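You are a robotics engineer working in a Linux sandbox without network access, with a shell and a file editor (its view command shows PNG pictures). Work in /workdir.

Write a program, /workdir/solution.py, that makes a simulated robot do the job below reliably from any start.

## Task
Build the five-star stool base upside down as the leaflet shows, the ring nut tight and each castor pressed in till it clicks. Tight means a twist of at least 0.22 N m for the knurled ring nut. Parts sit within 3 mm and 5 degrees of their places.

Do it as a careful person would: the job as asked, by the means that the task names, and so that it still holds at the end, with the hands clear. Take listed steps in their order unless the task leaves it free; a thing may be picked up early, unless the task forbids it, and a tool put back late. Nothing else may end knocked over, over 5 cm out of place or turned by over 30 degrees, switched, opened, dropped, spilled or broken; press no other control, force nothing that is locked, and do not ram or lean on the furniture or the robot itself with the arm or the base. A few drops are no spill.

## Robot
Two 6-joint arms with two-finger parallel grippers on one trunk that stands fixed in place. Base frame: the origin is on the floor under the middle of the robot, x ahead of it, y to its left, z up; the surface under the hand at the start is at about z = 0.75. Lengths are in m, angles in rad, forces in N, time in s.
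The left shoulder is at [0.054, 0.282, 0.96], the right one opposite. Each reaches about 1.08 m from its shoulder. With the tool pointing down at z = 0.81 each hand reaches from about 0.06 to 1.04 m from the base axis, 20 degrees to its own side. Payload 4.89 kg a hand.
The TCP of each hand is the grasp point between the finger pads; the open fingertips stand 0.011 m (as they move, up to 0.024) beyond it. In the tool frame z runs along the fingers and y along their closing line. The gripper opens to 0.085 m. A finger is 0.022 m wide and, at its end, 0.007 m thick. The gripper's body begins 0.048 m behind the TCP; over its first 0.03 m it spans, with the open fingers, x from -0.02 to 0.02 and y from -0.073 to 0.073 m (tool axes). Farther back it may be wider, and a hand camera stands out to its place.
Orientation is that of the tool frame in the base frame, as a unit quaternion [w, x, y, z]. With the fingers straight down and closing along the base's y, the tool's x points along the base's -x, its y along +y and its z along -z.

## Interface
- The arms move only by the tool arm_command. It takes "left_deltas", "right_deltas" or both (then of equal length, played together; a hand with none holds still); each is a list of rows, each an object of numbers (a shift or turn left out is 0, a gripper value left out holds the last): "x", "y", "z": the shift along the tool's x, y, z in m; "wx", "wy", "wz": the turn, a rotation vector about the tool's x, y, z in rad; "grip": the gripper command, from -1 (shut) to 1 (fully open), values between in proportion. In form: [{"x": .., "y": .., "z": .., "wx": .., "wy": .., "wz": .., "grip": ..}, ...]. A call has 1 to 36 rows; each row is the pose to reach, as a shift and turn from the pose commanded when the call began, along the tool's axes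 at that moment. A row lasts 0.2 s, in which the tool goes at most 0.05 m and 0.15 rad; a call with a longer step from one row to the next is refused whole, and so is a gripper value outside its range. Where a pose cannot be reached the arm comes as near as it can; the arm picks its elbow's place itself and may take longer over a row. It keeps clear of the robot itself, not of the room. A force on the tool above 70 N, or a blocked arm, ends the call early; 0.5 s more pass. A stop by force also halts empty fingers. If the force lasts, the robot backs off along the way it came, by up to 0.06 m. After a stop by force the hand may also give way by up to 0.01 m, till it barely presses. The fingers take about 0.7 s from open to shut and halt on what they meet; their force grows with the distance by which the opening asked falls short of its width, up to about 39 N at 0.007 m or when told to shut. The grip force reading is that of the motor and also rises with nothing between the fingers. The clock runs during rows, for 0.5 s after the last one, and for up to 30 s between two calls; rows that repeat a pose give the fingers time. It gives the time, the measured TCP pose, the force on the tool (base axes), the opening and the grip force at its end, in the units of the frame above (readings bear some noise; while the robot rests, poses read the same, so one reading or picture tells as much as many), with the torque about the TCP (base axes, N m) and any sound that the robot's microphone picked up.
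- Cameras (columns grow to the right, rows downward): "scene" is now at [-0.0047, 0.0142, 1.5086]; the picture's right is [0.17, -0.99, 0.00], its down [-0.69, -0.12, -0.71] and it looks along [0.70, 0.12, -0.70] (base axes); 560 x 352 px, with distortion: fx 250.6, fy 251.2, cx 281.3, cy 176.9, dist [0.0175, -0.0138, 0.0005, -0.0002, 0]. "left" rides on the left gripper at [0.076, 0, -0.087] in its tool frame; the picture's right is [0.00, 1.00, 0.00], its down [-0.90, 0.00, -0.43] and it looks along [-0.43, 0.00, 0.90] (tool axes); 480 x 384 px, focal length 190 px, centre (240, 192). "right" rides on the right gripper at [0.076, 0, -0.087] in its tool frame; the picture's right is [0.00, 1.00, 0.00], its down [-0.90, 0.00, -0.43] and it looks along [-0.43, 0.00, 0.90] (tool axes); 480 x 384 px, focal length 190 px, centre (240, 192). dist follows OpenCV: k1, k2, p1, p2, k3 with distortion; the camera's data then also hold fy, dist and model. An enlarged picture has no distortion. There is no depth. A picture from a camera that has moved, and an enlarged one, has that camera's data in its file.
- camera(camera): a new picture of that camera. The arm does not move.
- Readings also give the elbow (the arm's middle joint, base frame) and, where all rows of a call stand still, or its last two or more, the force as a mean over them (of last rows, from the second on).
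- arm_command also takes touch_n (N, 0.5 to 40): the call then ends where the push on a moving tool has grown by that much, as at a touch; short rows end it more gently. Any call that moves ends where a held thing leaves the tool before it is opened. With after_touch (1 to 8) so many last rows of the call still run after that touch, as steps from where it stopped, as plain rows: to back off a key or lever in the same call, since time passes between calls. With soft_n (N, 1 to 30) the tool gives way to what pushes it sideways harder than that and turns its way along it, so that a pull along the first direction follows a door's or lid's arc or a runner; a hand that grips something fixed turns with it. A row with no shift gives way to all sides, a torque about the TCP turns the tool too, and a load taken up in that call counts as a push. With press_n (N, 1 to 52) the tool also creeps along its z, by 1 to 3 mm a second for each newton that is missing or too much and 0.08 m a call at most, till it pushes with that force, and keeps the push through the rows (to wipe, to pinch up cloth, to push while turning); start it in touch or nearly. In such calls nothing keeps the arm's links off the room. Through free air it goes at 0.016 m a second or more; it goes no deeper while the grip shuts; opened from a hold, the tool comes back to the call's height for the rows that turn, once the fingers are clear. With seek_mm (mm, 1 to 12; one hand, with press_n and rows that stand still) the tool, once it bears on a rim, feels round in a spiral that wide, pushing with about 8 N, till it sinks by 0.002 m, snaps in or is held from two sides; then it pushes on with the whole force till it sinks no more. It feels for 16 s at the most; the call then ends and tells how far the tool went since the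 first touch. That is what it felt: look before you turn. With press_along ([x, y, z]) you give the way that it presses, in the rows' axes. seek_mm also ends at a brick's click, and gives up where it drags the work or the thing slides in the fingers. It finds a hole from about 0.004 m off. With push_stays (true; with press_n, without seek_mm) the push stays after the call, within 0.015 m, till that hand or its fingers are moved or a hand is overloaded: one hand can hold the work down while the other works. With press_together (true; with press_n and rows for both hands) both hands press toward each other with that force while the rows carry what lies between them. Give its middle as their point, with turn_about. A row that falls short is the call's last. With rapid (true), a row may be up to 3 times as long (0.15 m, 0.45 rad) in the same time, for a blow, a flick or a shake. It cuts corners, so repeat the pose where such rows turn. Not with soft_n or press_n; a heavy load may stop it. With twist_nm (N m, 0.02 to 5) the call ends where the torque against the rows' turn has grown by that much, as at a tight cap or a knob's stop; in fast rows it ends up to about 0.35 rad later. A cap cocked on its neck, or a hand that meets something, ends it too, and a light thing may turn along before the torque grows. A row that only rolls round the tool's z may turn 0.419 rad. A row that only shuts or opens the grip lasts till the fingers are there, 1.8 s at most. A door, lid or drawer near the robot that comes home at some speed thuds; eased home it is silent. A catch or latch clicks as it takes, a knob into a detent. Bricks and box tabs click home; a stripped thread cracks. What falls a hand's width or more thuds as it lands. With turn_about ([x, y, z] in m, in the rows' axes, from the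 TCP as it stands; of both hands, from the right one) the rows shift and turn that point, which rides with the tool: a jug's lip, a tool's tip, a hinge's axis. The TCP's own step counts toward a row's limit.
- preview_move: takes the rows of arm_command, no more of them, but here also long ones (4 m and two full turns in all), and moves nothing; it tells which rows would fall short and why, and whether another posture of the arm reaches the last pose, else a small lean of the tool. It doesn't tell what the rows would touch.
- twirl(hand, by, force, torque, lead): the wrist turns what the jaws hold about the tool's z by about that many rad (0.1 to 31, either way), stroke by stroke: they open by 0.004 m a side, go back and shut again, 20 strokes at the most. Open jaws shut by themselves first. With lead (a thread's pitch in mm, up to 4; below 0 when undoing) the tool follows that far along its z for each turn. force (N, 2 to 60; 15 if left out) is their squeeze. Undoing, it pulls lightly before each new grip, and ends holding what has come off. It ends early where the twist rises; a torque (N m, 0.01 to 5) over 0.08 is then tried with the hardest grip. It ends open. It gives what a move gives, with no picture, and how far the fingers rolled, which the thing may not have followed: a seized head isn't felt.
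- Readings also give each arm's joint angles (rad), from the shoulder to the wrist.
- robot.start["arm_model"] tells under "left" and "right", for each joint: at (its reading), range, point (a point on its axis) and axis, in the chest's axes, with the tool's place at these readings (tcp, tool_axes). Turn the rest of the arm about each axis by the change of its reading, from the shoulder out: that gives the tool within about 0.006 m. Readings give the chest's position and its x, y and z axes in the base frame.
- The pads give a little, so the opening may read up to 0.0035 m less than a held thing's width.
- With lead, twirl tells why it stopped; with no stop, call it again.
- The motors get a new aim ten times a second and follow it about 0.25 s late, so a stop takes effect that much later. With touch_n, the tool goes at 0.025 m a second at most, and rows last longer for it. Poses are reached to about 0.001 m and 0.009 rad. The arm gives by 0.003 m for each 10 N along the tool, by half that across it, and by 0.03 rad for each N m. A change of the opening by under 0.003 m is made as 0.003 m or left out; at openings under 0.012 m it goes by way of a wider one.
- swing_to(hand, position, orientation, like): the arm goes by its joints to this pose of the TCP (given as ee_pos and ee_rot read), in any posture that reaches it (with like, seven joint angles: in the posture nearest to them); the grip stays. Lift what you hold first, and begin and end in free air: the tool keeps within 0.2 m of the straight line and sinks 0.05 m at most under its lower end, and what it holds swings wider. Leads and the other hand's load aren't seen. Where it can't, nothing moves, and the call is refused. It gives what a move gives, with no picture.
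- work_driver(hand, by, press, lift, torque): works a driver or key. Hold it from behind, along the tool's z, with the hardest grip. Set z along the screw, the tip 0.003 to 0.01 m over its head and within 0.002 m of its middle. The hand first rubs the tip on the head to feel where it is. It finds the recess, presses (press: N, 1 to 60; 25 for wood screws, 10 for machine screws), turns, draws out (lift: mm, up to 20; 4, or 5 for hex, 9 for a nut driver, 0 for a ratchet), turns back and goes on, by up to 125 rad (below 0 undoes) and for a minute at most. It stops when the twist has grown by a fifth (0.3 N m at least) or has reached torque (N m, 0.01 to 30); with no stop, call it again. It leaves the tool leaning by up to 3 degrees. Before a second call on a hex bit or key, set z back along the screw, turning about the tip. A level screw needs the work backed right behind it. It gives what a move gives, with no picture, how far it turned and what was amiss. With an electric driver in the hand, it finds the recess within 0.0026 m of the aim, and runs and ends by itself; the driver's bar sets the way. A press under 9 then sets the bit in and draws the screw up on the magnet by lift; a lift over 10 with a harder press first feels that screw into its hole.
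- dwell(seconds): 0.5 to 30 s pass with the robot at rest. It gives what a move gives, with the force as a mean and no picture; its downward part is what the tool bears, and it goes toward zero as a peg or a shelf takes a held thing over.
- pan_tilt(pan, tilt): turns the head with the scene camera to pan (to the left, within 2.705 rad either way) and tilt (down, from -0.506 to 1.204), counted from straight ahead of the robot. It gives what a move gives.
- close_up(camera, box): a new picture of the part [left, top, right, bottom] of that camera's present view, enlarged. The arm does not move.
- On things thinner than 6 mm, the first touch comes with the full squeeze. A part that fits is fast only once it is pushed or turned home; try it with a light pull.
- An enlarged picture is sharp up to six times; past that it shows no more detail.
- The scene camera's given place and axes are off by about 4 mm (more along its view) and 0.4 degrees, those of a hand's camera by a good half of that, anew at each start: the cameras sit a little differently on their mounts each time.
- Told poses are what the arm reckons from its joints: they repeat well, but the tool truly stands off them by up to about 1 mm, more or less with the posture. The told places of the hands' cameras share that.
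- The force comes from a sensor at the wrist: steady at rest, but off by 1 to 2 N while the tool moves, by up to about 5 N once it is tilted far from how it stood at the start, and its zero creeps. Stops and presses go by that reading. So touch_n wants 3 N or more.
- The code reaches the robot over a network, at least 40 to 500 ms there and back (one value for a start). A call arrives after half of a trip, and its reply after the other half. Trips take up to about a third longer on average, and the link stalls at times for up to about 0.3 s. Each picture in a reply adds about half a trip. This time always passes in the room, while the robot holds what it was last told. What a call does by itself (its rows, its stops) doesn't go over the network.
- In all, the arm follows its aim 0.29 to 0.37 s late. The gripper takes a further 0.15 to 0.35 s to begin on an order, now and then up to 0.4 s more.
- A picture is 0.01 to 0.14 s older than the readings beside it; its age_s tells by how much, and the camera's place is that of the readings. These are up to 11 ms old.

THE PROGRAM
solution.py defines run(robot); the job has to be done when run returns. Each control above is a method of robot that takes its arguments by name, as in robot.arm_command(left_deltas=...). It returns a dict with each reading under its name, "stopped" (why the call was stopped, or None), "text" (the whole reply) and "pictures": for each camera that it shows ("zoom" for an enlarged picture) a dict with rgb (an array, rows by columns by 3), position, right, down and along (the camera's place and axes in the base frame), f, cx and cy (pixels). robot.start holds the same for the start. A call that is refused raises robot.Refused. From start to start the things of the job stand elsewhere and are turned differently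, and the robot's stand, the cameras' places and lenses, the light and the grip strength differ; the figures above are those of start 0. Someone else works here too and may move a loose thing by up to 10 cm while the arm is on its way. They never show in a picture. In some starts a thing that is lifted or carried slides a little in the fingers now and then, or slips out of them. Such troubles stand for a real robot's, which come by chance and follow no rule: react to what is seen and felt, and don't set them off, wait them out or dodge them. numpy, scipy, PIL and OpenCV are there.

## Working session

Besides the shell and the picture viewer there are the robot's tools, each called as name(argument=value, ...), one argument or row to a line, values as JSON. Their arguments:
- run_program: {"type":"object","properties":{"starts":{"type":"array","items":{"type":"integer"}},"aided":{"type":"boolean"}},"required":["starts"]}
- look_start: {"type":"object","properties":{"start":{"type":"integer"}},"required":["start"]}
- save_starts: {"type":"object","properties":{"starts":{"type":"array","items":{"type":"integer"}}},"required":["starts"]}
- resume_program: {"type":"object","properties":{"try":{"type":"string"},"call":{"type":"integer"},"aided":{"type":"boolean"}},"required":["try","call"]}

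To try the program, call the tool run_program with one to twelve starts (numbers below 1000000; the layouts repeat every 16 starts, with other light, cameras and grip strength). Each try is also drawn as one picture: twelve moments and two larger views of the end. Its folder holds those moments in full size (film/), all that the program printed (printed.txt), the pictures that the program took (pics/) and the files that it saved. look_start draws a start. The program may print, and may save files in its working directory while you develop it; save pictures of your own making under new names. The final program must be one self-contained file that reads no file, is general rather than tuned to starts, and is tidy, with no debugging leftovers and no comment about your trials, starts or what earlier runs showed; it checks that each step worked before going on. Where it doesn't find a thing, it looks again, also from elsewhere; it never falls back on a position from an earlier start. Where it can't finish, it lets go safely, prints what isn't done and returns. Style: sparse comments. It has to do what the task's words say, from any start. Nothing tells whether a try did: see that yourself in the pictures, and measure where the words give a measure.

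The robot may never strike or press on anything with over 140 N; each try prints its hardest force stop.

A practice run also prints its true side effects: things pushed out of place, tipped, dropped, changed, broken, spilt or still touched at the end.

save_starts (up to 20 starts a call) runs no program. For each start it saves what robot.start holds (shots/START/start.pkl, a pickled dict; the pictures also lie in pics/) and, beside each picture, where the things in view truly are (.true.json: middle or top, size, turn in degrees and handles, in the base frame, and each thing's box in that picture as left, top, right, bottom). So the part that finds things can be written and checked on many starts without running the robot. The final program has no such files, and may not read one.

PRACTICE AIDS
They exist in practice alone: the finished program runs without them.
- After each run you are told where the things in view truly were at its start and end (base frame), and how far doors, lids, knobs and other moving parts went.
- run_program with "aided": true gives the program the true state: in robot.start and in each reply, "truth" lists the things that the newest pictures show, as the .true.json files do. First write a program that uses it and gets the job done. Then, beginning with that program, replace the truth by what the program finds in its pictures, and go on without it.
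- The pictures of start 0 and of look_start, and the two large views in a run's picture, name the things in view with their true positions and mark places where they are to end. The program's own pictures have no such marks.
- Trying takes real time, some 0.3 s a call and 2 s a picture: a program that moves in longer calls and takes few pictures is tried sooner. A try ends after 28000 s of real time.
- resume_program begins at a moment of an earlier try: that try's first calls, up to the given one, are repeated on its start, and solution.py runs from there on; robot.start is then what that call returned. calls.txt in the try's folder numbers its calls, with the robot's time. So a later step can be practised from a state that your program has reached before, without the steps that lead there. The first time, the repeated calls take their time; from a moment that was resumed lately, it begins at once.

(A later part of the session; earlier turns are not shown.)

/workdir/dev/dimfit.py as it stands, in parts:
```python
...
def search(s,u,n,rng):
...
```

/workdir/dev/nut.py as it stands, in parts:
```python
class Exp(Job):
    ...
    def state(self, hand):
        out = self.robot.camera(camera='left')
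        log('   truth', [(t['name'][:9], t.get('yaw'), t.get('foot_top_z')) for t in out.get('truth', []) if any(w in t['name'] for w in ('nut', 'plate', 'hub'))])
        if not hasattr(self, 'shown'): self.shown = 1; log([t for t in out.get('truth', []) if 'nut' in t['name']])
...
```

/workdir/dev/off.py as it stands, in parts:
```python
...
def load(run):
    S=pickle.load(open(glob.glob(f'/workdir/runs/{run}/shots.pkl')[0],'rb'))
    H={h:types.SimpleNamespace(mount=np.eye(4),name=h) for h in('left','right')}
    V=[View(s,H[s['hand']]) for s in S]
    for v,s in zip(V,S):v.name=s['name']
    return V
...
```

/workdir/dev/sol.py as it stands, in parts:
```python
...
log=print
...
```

View /workdir/pics/ends040.png

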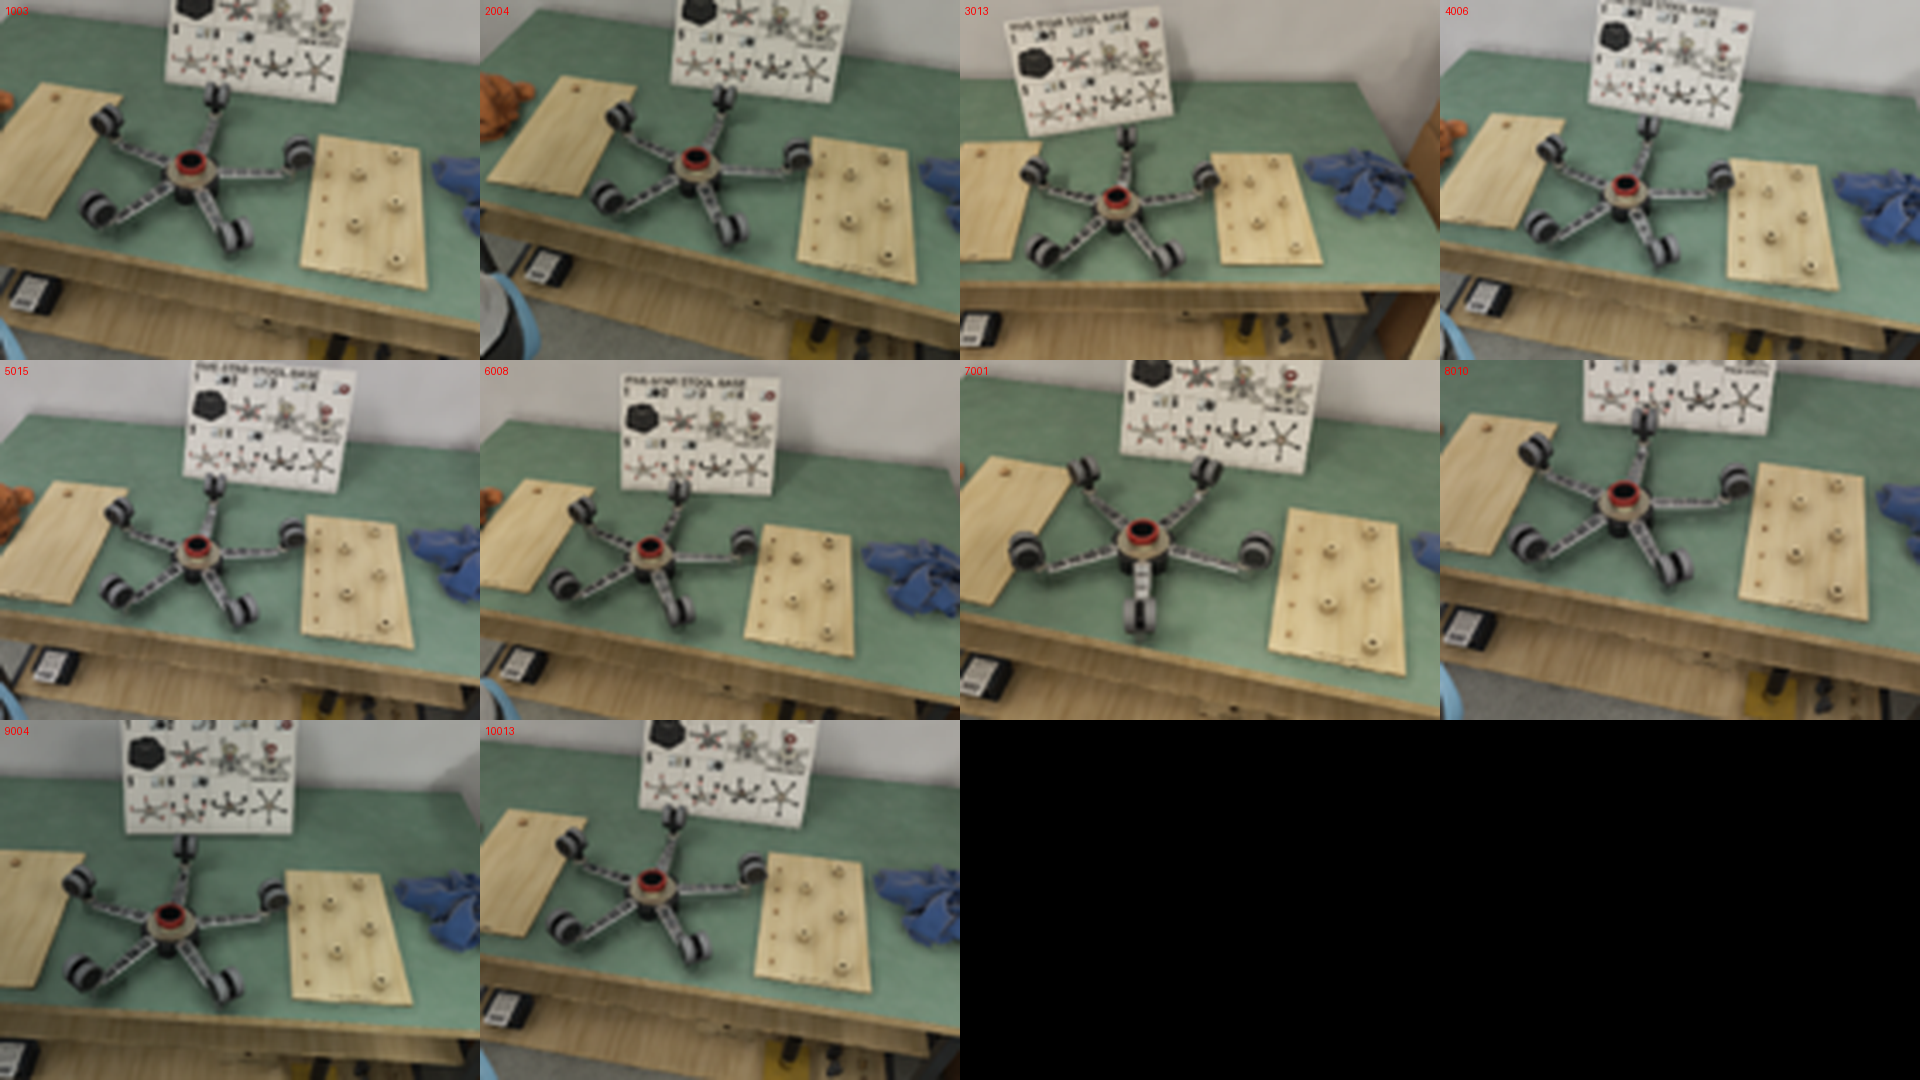

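run_program(
  starts=[11008,12001,13010,14003,15006,16015],
)

```text
start 11008: the program ran to its end; ended at 1359 s after 736 calls; force stops 0; side effects: none; picture: runs/041_start11008/film.png
truly, at the start (base frame, m): slotted hub middle [0.823, 0.167, 0.783], turned -49.0 degrees; aluminium leg middle [0.607, 0.524, 0.777], turned -90.0 degrees; nylon sleeve middle [0.579, -0.253, 0.771], turned -141.0 degrees; aluminium leg middle [0.663, 0.524, 0.777], turned -90.0 degrees; nylon sleeve middle [0.763, -0.091, 0.771], turned -55.0 degrees; aluminium leg middle [0.719, 0.524, 0.777], turned -90.0 degrees; nylon sleeve middle [0.715, -0.09, 0.771], turned -56.0 degrees; aluminium leg middle [0.775, 0.524, 0.777], turned -90.0 degrees; nylon sleeve middle [0.796, -0.011, 0.762], turned 110.0 degrees; aluminium leg middle [0.831, 0.524, 0.777], turned -90.0 degrees; nylon sleeve middle [0.897, -0.112, 0.771], turned -69.0 degrees; retaining plate middle [0.922, 0.57, 0.767], turned -90.0 degrees; push-in castor middle [0.591, -0.164, 0.785], turned 168.0 degrees; push-in castor middle [0.668, -0.158, 0.803], turned -91.0 degrees; push-in castor middle [0.819, -0.256, 0.783], turned -62.0 degrees; push-in castor middle [1.004, -0.111, 0.774], turned 104.0 degrees
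truly, at the end (base frame, m): slotted hub middle [0.721, 0.182, 0.783], turned -65.0 degrees; aluminium leg middle [0.633, 0.265, 0.768], turned 135.0 degrees; nylon sleeve middle [0.543, 0.093, 0.776], turned -134.0 degrees; aluminium leg middle [0.771, 0.287, 0.768], turned 64.0 degrees; aluminium leg middle [0.835, 0.162, 0.768], turned -8.0 degrees; aluminium leg middle [0.729, 0.062, 0.768], turned -85.0 degrees; nylon sleeve middle [0.805, 0.355, 0.776], turned 134.0 degrees; aluminium leg middle [0.61, 0.127, 0.768], turned -153.0 degrees; nylon sleeve middle [0.735, -0.014, 0.776], turned -116.0 degrees; retaining plate middle [0.717, 0.181, 0.794], turned -131.0 degrees; push-in castor middle [0.736, -0.03, 0.81], turned -85.0 degrees; push-in castor middle [0.926, 0.15, 0.81], turned -6.0 degrees; push-in castor middle [0.529, 0.086, 0.81], turned -154.0 degrees; push-in castor middle [0.811, 0.369, 0.81], turned 64.0 degrees; push-in castor middle [0.568, 0.329, 0.81], turned 136.0 degrees; knurled ring nut middle [0.717, 0.18, 0.809], turned 33.0 degrees
Trying again: the sleeve is not where it was.
Trying again: a castor did not click.
Trying again: a castor is not in its seat.
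Trying again: the fingers did not get round a castor.
The base is built.

start 12001: the program ran to its end; ended at 1091 s after 574 calls; force stops 0; side effects: none; picture: runs/041_start12001/film.png
truly, at the start (base frame, m): slotted hub middle [0.809, 0.273, 0.783], turned -174.0 degrees; aluminium leg middle [0.626, 0.58, 0.777], turned -93.0 degrees; nylon sleeve middle [0.565, -0.012, 0.762], turned 71.0 degrees; aluminium leg middle [0.682, 0.577, 0.777], turned -93.0 degrees; nylon sleeve middle [0.778, -0.046, 0.771], turned 5.0 degrees; aluminium leg middle [0.738, 0.574, 0.777], turned -93.0 degrees; nylon sleeve middle [0.655, -0.113, 0.771], turned -121.0 degrees; aluminium leg middle [0.794, 0.57, 0.777], turned -93.0 degrees; nylon sleeve middle [0.986, -0.011, 0.762], turned 156.0 degrees; aluminium leg middle [0.849, 0.567, 0.777], turned -93.0 degrees; nylon sleeve middle [0.849, -0.034, 0.771], turned -93.0 degrees; retaining plate middle [0.943, 0.607, 0.767], turned -93.0 degrees; push-in castor middle [0.616, -0.193, 0.783], turned 24.0 degrees; push-in castor middle [0.591, -0.107, 0.783], turned -160.0 degrees; push-in castor middle [0.77, -0.205, 0.784], turned -29.0 degrees; push-in castor middle [0.82, -0.113, 0.803], turned -90.0 degrees
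truly, at the end (base frame, m): slotted hub middle [0.734, 0.223, 0.783], turned 159.0 degrees; aluminium leg middle [0.77, 0.112, 0.768], turned -73.0 degrees; nylon sleeve middle [0.575, 0.117, 0.776], turned 74.0 degrees; aluminium leg middle [0.776, 0.339, 0.768], turned 71.0 degrees; nylon sleeve middle [0.802, 0.41, 0.776], turned 44.0 degrees; aluminium leg middle [0.641, 0.3, 0.768], turned 143.0 degrees; nylon sleeve middle [0.581, 0.345, 0.776], turned -83.0 degrees; aluminium leg middle [0.856, 0.222, 0.768], turned -2.0 degrees; nylon sleeve middle [0.792, 0.04, 0.776], turned 162.0 degrees; aluminium leg middle [0.637, 0.16, 0.768], turned -145.0 degrees; nylon sleeve middle [0.931, 0.22, 0.776], turned -93.0 degrees; retaining plate middle [0.735, 0.227, 0.794], turned -122.0 degrees; push-in castor middle [0.569, 0.355, 0.81], turned 142.0 degrees; push-in castor middle [0.562, 0.108, 0.81], turned -145.0 degrees; push-in castor middle [0.807, 0.425, 0.81], turned 71.0 degrees; push-in castor middle [0.797, 0.025, 0.81], turned -73.0 degrees
Trying again: a leg slipped out of the fingers.
The base is built.

start 13010: the program ran to its end; ended at 988 s after 521 calls; force stops 0; side effects: none; picture: runs/041_start13010/film.png
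truly, at the start (base frame, m): slotted hub middle [0.727, 0.112, 0.783], turned -71.0 degrees; aluminium leg middle [0.607, 0.475, 0.777], turned -90.0 degrees; nylon sleeve middle [0.77, -0.122, 0.771], turned -25.0 degrees; aluminium leg middle [0.663, 0.475, 0.777], turned -90.0 degrees; nylon sleeve middle [0.608, -0.181, 0.771], turned 158.0 degrees; aluminium leg middle [0.719, 0.475, 0.777], turned -90.0 degrees; nylon sleeve middle [0.738, -0.186, 0.771], turned 117.0 degrees; aluminium leg middle [0.775, 0.475, 0.777], turned -90.0 degrees; nylon sleeve middle [0.982, -0.141, 0.762], turned 117.0 degrees; aluminium leg middle [0.831, 0.475, 0.777], turned -90.0 degrees; nylon sleeve middle [0.805, -0.021, 0.762], turned -22.0 degrees; retaining plate middle [0.922, 0.52, 0.767], turned -90.0 degrees; push-in castor middle [0.628, -0.287, 0.783], turned -25.0 degrees; push-in castor middle [0.636, -0.112, 0.783], turned 69.0 degrees; push-in castor middle [0.718, -0.267, 0.784], turned 172.0 degrees; push-in castor middle [0.82, -0.213, 0.803], turned -90.0 degrees
truly, at the end (base frame, m): slotted hub middle [0.718, 0.133, 0.783], turned -57.0 degrees; aluminium leg middle [0.748, 0.016, 0.768], turned -73.0 degrees; nylon sleeve middle [0.555, 0.02, 0.776], turned -16.0 degrees; aluminium leg middle [0.621, 0.204, 0.768], turned 143.0 degrees; nylon sleeve middle [0.561, 0.25, 0.776], turned -160.0 degrees; aluminium leg middle [0.757, 0.242, 0.768], turned 70.0 degrees; aluminium leg middle [0.834, 0.126, 0.768], turned -2.0 degrees; nylon sleeve middle [0.77, -0.056, 0.776], turned 131.0 degrees; aluminium leg middle [0.616, 0.063, 0.768], turned -145.0 degrees; nylon sleeve middle [0.782, 0.313, 0.776], turned -8.0 degrees; retaining plate middle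 [0.715, 0.13, 0.794], turned -123.0 degrees; push-in castor middle [0.542, 0.011, 0.81], turned -146.0 degrees; push-in castor middle [0.926, 0.123, 0.81], turned -1.0 degrees; push-in castor middle [0.788, 0.328, 0.81], turned 71.0 degrees; push-in castor middle [0.775, -0.071, 0.81], turned -73.0 degrees; push-in castor middle [0.548, 0.26, 0.81], turned 142.0 degrees
The base is built.

start 14003: the program ran to its end; ended at 1157 s after 602 calls; force stops 0; side effects: none; picture: runs/041_start14003/film.png
truly, at the start (base frame, m): slotted hub middle [0.78, 0.237, 0.783], turned -13.0 degrees; aluminium leg middle [0.607, 0.574, 0.777], turned -90.0 degrees; nylon sleeve middle [0.683, -0.083, 0.772], turned 76.0 degrees; aluminium leg middle [0.663, 0.574, 0.777], turned -90.0 degrees; nylon sleeve middle [0.755, -0.104, 0.771], turned 113.0 degrees; aluminium leg middle [0.719, 0.574, 0.777], turned -90.0 degrees; nylon sleeve middle [0.683, -0.129, 0.771], turned -125.0 degrees; aluminium leg middle [0.775, 0.574, 0.777], turned -90.0 degrees; nylon sleeve middle [0.797, -0.049, 0.771], turned -14.0 degrees; aluminium leg middle [0.831, 0.574, 0.777], turned -90.0 degrees; nylon sleeve middle [0.918, -0.07, 0.771], turned 61.0 degrees; retaining plate middle [0.922, 0.62, 0.767], turned -90.0 degrees; push-in castor middle [0.599, -0.202, 0.783], turned 0.0 degrees; push-in castor middle [0.618, -0.112, 0.783], turned 12.0 degrees; push-in castor middle [0.702, -0.189, 0.783], turned 85.0 degrees; push-in castor middle [0.847, -0.108, 0.783], turned 69.0 degrees
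truly, at the end (base frame, m): slotted hub middle [0.731, 0.234, 0.783], turned 14.0 degrees; aluminium leg middle [0.639, 0.305, 0.768], turned 141.0 degrees; nylon sleeve middle [0.57, 0.12, 0.776], turned 95.0 degrees; aluminium leg middle [0.779, 0.339, 0.768], turned 65.0 degrees; nylon sleeve middle [0.811, 0.408, 0.776], turned 146.0 degrees; aluminium leg middle [0.764, 0.115, 0.768], turned -73.0 degrees; nylon sleeve middle [0.926, 0.225, 0.776], turned -92.0 degrees; aluminium leg middle [0.851, 0.226, 0.768], turned -1.0 degrees; nylon sleeve middle [0.58, 0.353, 0.776], turned 5.0 degrees; aluminium leg middle [0.632, 0.163, 0.768], turned -145.0 degrees; nylon sleeve middle [0.786, 0.043, 0.776], turned 52.0 degrees; retaining plate middle [0.732, 0.23, 0.794], turned -121.0 degrees; push-in castor middle [0.79, 0.028, 0.81], turned -73.0 degrees; push-in castor middle [0.568, 0.362, 0.81], turned 140.0 degrees; push-in castor middle [0.558, 0.111, 0.81], turned -144.0 degrees; push-in castor middle [0.817, 0.422, 0.81], turned 67.0 degrees
Trying again: the sleeve is not where it was.
The base is built.

start 15006: the program ran to its end; ended at 1078 s after 601 calls; force stops 0; side effects: none; picture: runs/041_start15006/film.png
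truly, at the start (base frame, m): slotted hub middle [0.835, 0.383, 0.783], turned 99.0 degrees; aluminium leg middle [0.611, 0.681, 0.777], turned -91.0 degrees; nylon sleeve middle [0.777, 0.021, 0.771], turned 62.0 degrees; aluminium leg middle [0.667, 0.68, 0.777], turned -91.0 degrees; nylon sleeve middle [0.705, 0.035, 0.771], turned 23.0 degrees; aluminium leg middle [0.723, 0.679, 0.777], turned -91.0 degrees; nylon sleeve middle [0.763, 0.082, 0.771], turned 11.0 degrees; aluminium leg middle [0.779, 0.678, 0.777], turned -91.0 degrees; nylon sleeve middle [0.865, 0.192, 0.762], turned -33.0 degrees; aluminium leg middle [0.835, 0.677, 0.777], turned -91.0 degrees; nylon sleeve middle [0.821, 0.123, 0.762], turned 151.0 degrees; retaining plate middle [0.927, 0.721, 0.767], turned -91.0 degrees; push-in castor middle [0.613, -0.108, 0.783], turned 27.0 degrees; push-in castor middle [0.615, -0.017, 0.783], turned 30.0 degrees; push-in castor middle [0.75, -0.085, 0.803], turned -90.0 degrees; push-in castor middle [0.852, -0.025, 0.783], turned -81.0 degrees
truly, at the end (base frame, m): slotted hub middle [0.725, 0.331, 0.783], turned 88.0 degrees; aluminium leg middle [0.636, 0.405, 0.768], turned 141.0 degrees; nylon sleeve middle [0.924, 0.322, 0.776], turned 87.0 degrees; aluminium leg middle [0.771, 0.442, 0.768], turned 70.0 degrees; nylon sleeve middle [0.782, 0.142, 0.776], turned 39.0 degrees; aluminium leg middle [0.63, 0.264, 0.768], turned -146.0 degrees; nylon sleeve middle [0.567, 0.222, 0.776], turned 13.0 degrees; aluminium leg middle [0.849, 0.325, 0.768], turned -2.0 degrees; aluminium leg middle [0.761, 0.215, 0.768], turned -74.0 degrees; retaining plate middle [0.73, 0.329, 0.794], turned -119.0 degrees; push-in castor middle [0.786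, 0.127, 0.81], turned -74.0 degrees; push-in castor middle [0.565, 0.462, 0.81], turned 142.0 degrees; push-in castor middle [0.803, 0.528, 0.81], turned 70.0 degrees; push-in castor middle [0.554, 0.213, 0.81], turned -146.0 degrees; push-in castor middle [0.94, 0.321, 0.81], turned -2.0 degrees; knurled ring nut middle [0.729, 0.33, 0.809], turned 28.0 degrees
Trying again: a retaining plate slipped out of the fingers.
Trying again: a castor slipped out of the fingers.
The base is built.

start 16015: the program ran to its end; ended at 1058 s after 546 calls; force stops 0; side effects: none; picture: runs/041_start16015/film.png
truly, at the start (base frame, m): slotted hub middle [0.746, 0.217, 0.783], turned -163.0 degrees; aluminium leg middle [0.607, 0.575, 0.777], turned -90.0 degrees; nylon sleeve middle [0.646, 0.023, 0.759], turned -180.0 degrees; aluminium leg middle [0.663, 0.575, 0.777], turned -90.0 degrees; nylon sleeve middle [0.621, -0.122, 0.771], turned -1.0 degrees; aluminium leg middle [0.719, 0.575, 0.777], turned -90.0 degrees; nylon sleeve middle [0.595, -0.032, 0.771], turned -178.0 degrees; aluminium leg middle [0.775, 0.575, 0.777], turned -90.0 degrees; nylon sleeve middle [0.865, 0.068, 0.762], turned -16.0 degrees; aluminium leg middle [0.831, 0.575, 0.777], turned -90.0 degrees; nylon sleeve middle [0.907, 0.013, 0.762], turned -147.0 degrees; retaining plate middle [0.922, 0.62, 0.767], turned -90.0 degrees; push-in castor middle [0.57, -0.202, 0.783], turned -135.0 degrees; push-in castor middle [0.716, -0.1, 0.783], turned 150.0 degrees; push-in castor middle [0.74, -0.199, 0.783], turned 55.0 degrees; push-in castor middle [0.876, -0.139, 0.783], turned -147.0 degrees
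truly, at the end (base frame, m): slotted hub middle [0.728, 0.226, 0.783], turned 159.0 degrees; aluminium leg middle [0.77, 0.342, 0.768], turned 71.0 degrees; nylon sleeve middle [0.783, 0.042, 0.776], turned 148.0 degrees; aluminium leg middle [0.635, 0.304, 0.768], turned 142.0 degrees; aluminium leg middle [0.762, 0.115, 0.768], turned -74.0 degrees; nylon sleeve middle [0.925, 0.223, 0.776], turned -150.0 degrees; aluminium leg middle [0.849, 0.226, 0.768], turned -2.0 degrees; nylon sleeve middle [0.795, 0.413, 0.776], turned 11.0 degrees; aluminium leg middle [0.63, 0.165, 0.768], turned -147.0 degrees; nylon sleeve middle [0.566, 0.123, 0.776], turned -151.0 degrees; retaining plate middle [0.73, 0.23, 0.794], turned -123.0 degrees; push-in castor middle [0.553, 0.114, 0.81], turned -145.0 degrees; push-in castor middle [0.8, 0.428, 0.81], turned 71.0 degrees; push-in castor middle [0.787, 0.027, 0.81], turned -74.0 degrees; push-in castor middle [0.563, 0.36, 0.81], turned 143.0 degrees; push-in castor middle [0.94, 0.223, 0.81], turned -2.0 degrees
The base is built.
```

```bash
cd /workdir && md5sum solution.py && for d in runs/041_*; do echo "$d: $(ls $d | tr '\n' ' ') pics=$(ls $d/pics 2>/dev/null | wc -l) film=$(ls $d/film 2>/dev/null | wc -l)"; done
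cat > dev/legs.py <<'EOF'
import numpy as np
# start: hub yaw, plate xy, legs (x, y, yaw)
R={
1003:(159,(735,228),[(768,114,-73),(640,301,143),(775,340,71),(854,225,-1),(637,161,-145)]),
2004:(87,(723,218),[(754,105,-74),(628,293,143),(764,331,70),(842,214,-2),(623,154,-146)]),
3013:(-57,(718,119),[(750,5,-73),(759,232,70),(625,194,142),(837,115,-2),(618,54,-146)]),
4006:(88,(721,220),[(754,104,-73),(627,292,142),(762,330,69),(839,214,-2),(622,152,-146)]),
5015:(88,(729,178),[(634,252,143),(769,292,71),(763,64,-73),(848,177,-1),(631,112,-146)]),
6008:(85,(736,281),[(767,165,-75),(783,391,68),(636,218,-148),(856,271,-4),(646,358,140)]),
7001:(-77,(744,248),[(629,219,-165),(681,350,122),(821,340,51),(855,202,-22),(736,129,-93)]),
8010:(-126,(729,232),[(633,303,144),(767,345,71),(766,119,-72),(848,237,3),(633,161,-143)]),
9004:(-58,(719,129),[(626,204,142),(761,242,70),(751,15,-73),(838,125,-2),(619,65,-146)]),
10013:(-128,(739,225),[(644,298,143),(778,337,71),(772,110,-73),(857,222,-1),(640,157,-145)]),
11008:(-65,(717,181),[(633,265,135),(771,287,64),(835,162,-8),(729,62,-85),(610,127,-153)]),
12001:(159,(735,227),[(770,112,-73),(776,339,71),(641,300,143),(856,222,-2),(637,160,-145)]),
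13010:(-57,(715,130),[(748,16,-73),(621,204,143),(757,242,70),(834,126,-2),(616,63,-145)]),
14003:(14,(732,230),[(639,305,141),(779,339,65),(764,115,-73),(851,226,-1),(632,163,-145)]),
15006:(88,(730,329),[(636,405,141),(771,442,70),(630,264,-146),(849,325,-2),(761,215,-74)]),
16015:(159,(730,230),[(770,342,71),(635,304,142),(762,115,-74),(849,226,-2),(630,165,-147)]),
}
w=lambda a:(a+36)%72-36
rel=[w(np.degrees(np.arctan2(y-c[1],x-c[0]))-h) for h,c,L in R.values() for x,y,_ in L]
off=np.median(rel); print('slot offset',off)
for s,(h,c,L) in R.items():
    L=sorted(L,key=lambda l:l[2])
    side=[np.radians(w(np.degrees(np.arctan2(y-c[1],x-c[0]))-h-off))*119 for x,y,_ in L]
    print(s,'sideways mm',np.round(side,1),'turn',np.round([w(a-h-off) for *_,a in L],1))
EOF
python3 dev/legs.py
```

```text
921223557d6e92205c0f046d42dfbcf8  solution.py
runs/041_start11008: calls.txt film film.png pics printed.txt solution.py  pics=442 film=12
runs/041_start12001: calls.txt film film.png pics printed.txt solution.py  pics=298 film=12
runs/041_start13010: calls.txt film film.png pics printed.txt solution.py  pics=266 film=12
runs/041_start14003: calls.txt film film.png pics printed.txt solution.py  pics=304 film=12
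runs/041_start15006: calls.txt film film.png pics printed.txt solution.py  pics=330 film=12
runs/041_start16015: calls.txt film film.png pics printed.txt solution.py  pics=282 film=12
slot offset -17.250594308902137
1003 sideways mm [1.3 0.8 1.7 1.2 1.5] turn [1.3 1.3 1.3 1.3 1.3]
2004 sideways mm [-2.3 -0.8  0.7  0.6 -0.1] turn [0.3 0.3 0.3 0.3 1.3]
3013 sideways mm [-1.5 -0.1  0.7  0.6 -1.3] turn [0.3 1.3 0.3 0.3 0.3]
4006 sideways mm [-0.6 -1.8 -3.4 -2.5 -0.4] turn [-0.7  0.3 -0.7 -1.7 -0.7]
5015 sideways mm [-1.6 -0.3  1.6 -0.2 -1.4] turn [-0.7  0.3  0.3  0.3  0.3]
6008 sideways mm [ 1.   2.5 -1.1 -1.8 -0.6] turn [0.3 1.3 0.3 0.3 0.3]
7001 sideways mm [ 0.8  0.8 -0.5  0.7 -0.1] turn [1.3 1.3 0.3 1.3 0.3]
8010 sideways mm [-0.5 -1.3  3.4 -2.8 -2.6] turn [ 0.3 -0.7  2.3 -1.7 -0.7]
9004 sideways mm [-0.3  1.9  2.8  1.8  0.8] turn [1.3 2.3 1.3 1.3 1.3]
10013 sideways mm [-0.6 -1.5 -0.4  0.1 -0.6] turn [0.3 0.3 0.3 0.3 0.3]
11008 sideways mm [ 2.1 -4.1  2.3  2.6  2.6] turn [ 1.3 -2.7  2.3  2.3  1.3]
12001 sideways mm [ 1.3  2.4 -0.2  0.3  0.9] turn [1.3 1.3 0.3 1.3 1.3]
13010 sideways mm [ 0.7  0.8  0.7 -0.6  0.1] turn [1.3 1.3 0.3 0.3 1.3]
14003 sideways mm [ 2.2  1.7  2.8 -4.3  0.8] turn [ 2.3  2.3  2.3 -3.7  0.3]
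15006 sideways mm [-3.6 -3.2 -1.4 -1.4 -3.5] turn [-0.7 -0.7 -0.7 -0.7 -1.7]
16015 sideways mm [-1.5 -0.4  0.7  1.2  0.7] turn [-0.7  0.3  0.3  1.3  0.3]
```

View /workdir/runs/041_start14003/film.png

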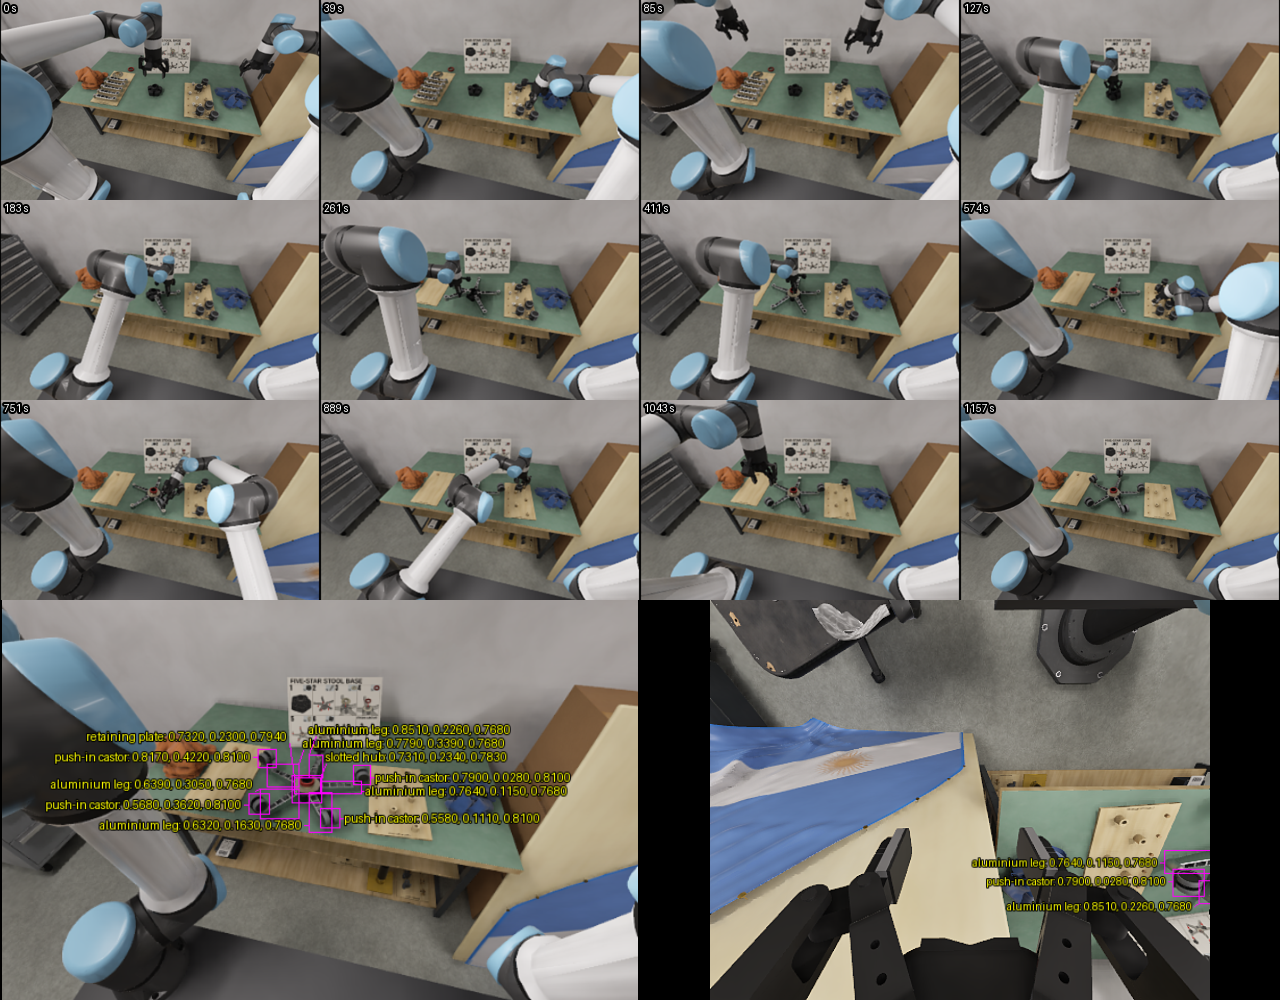

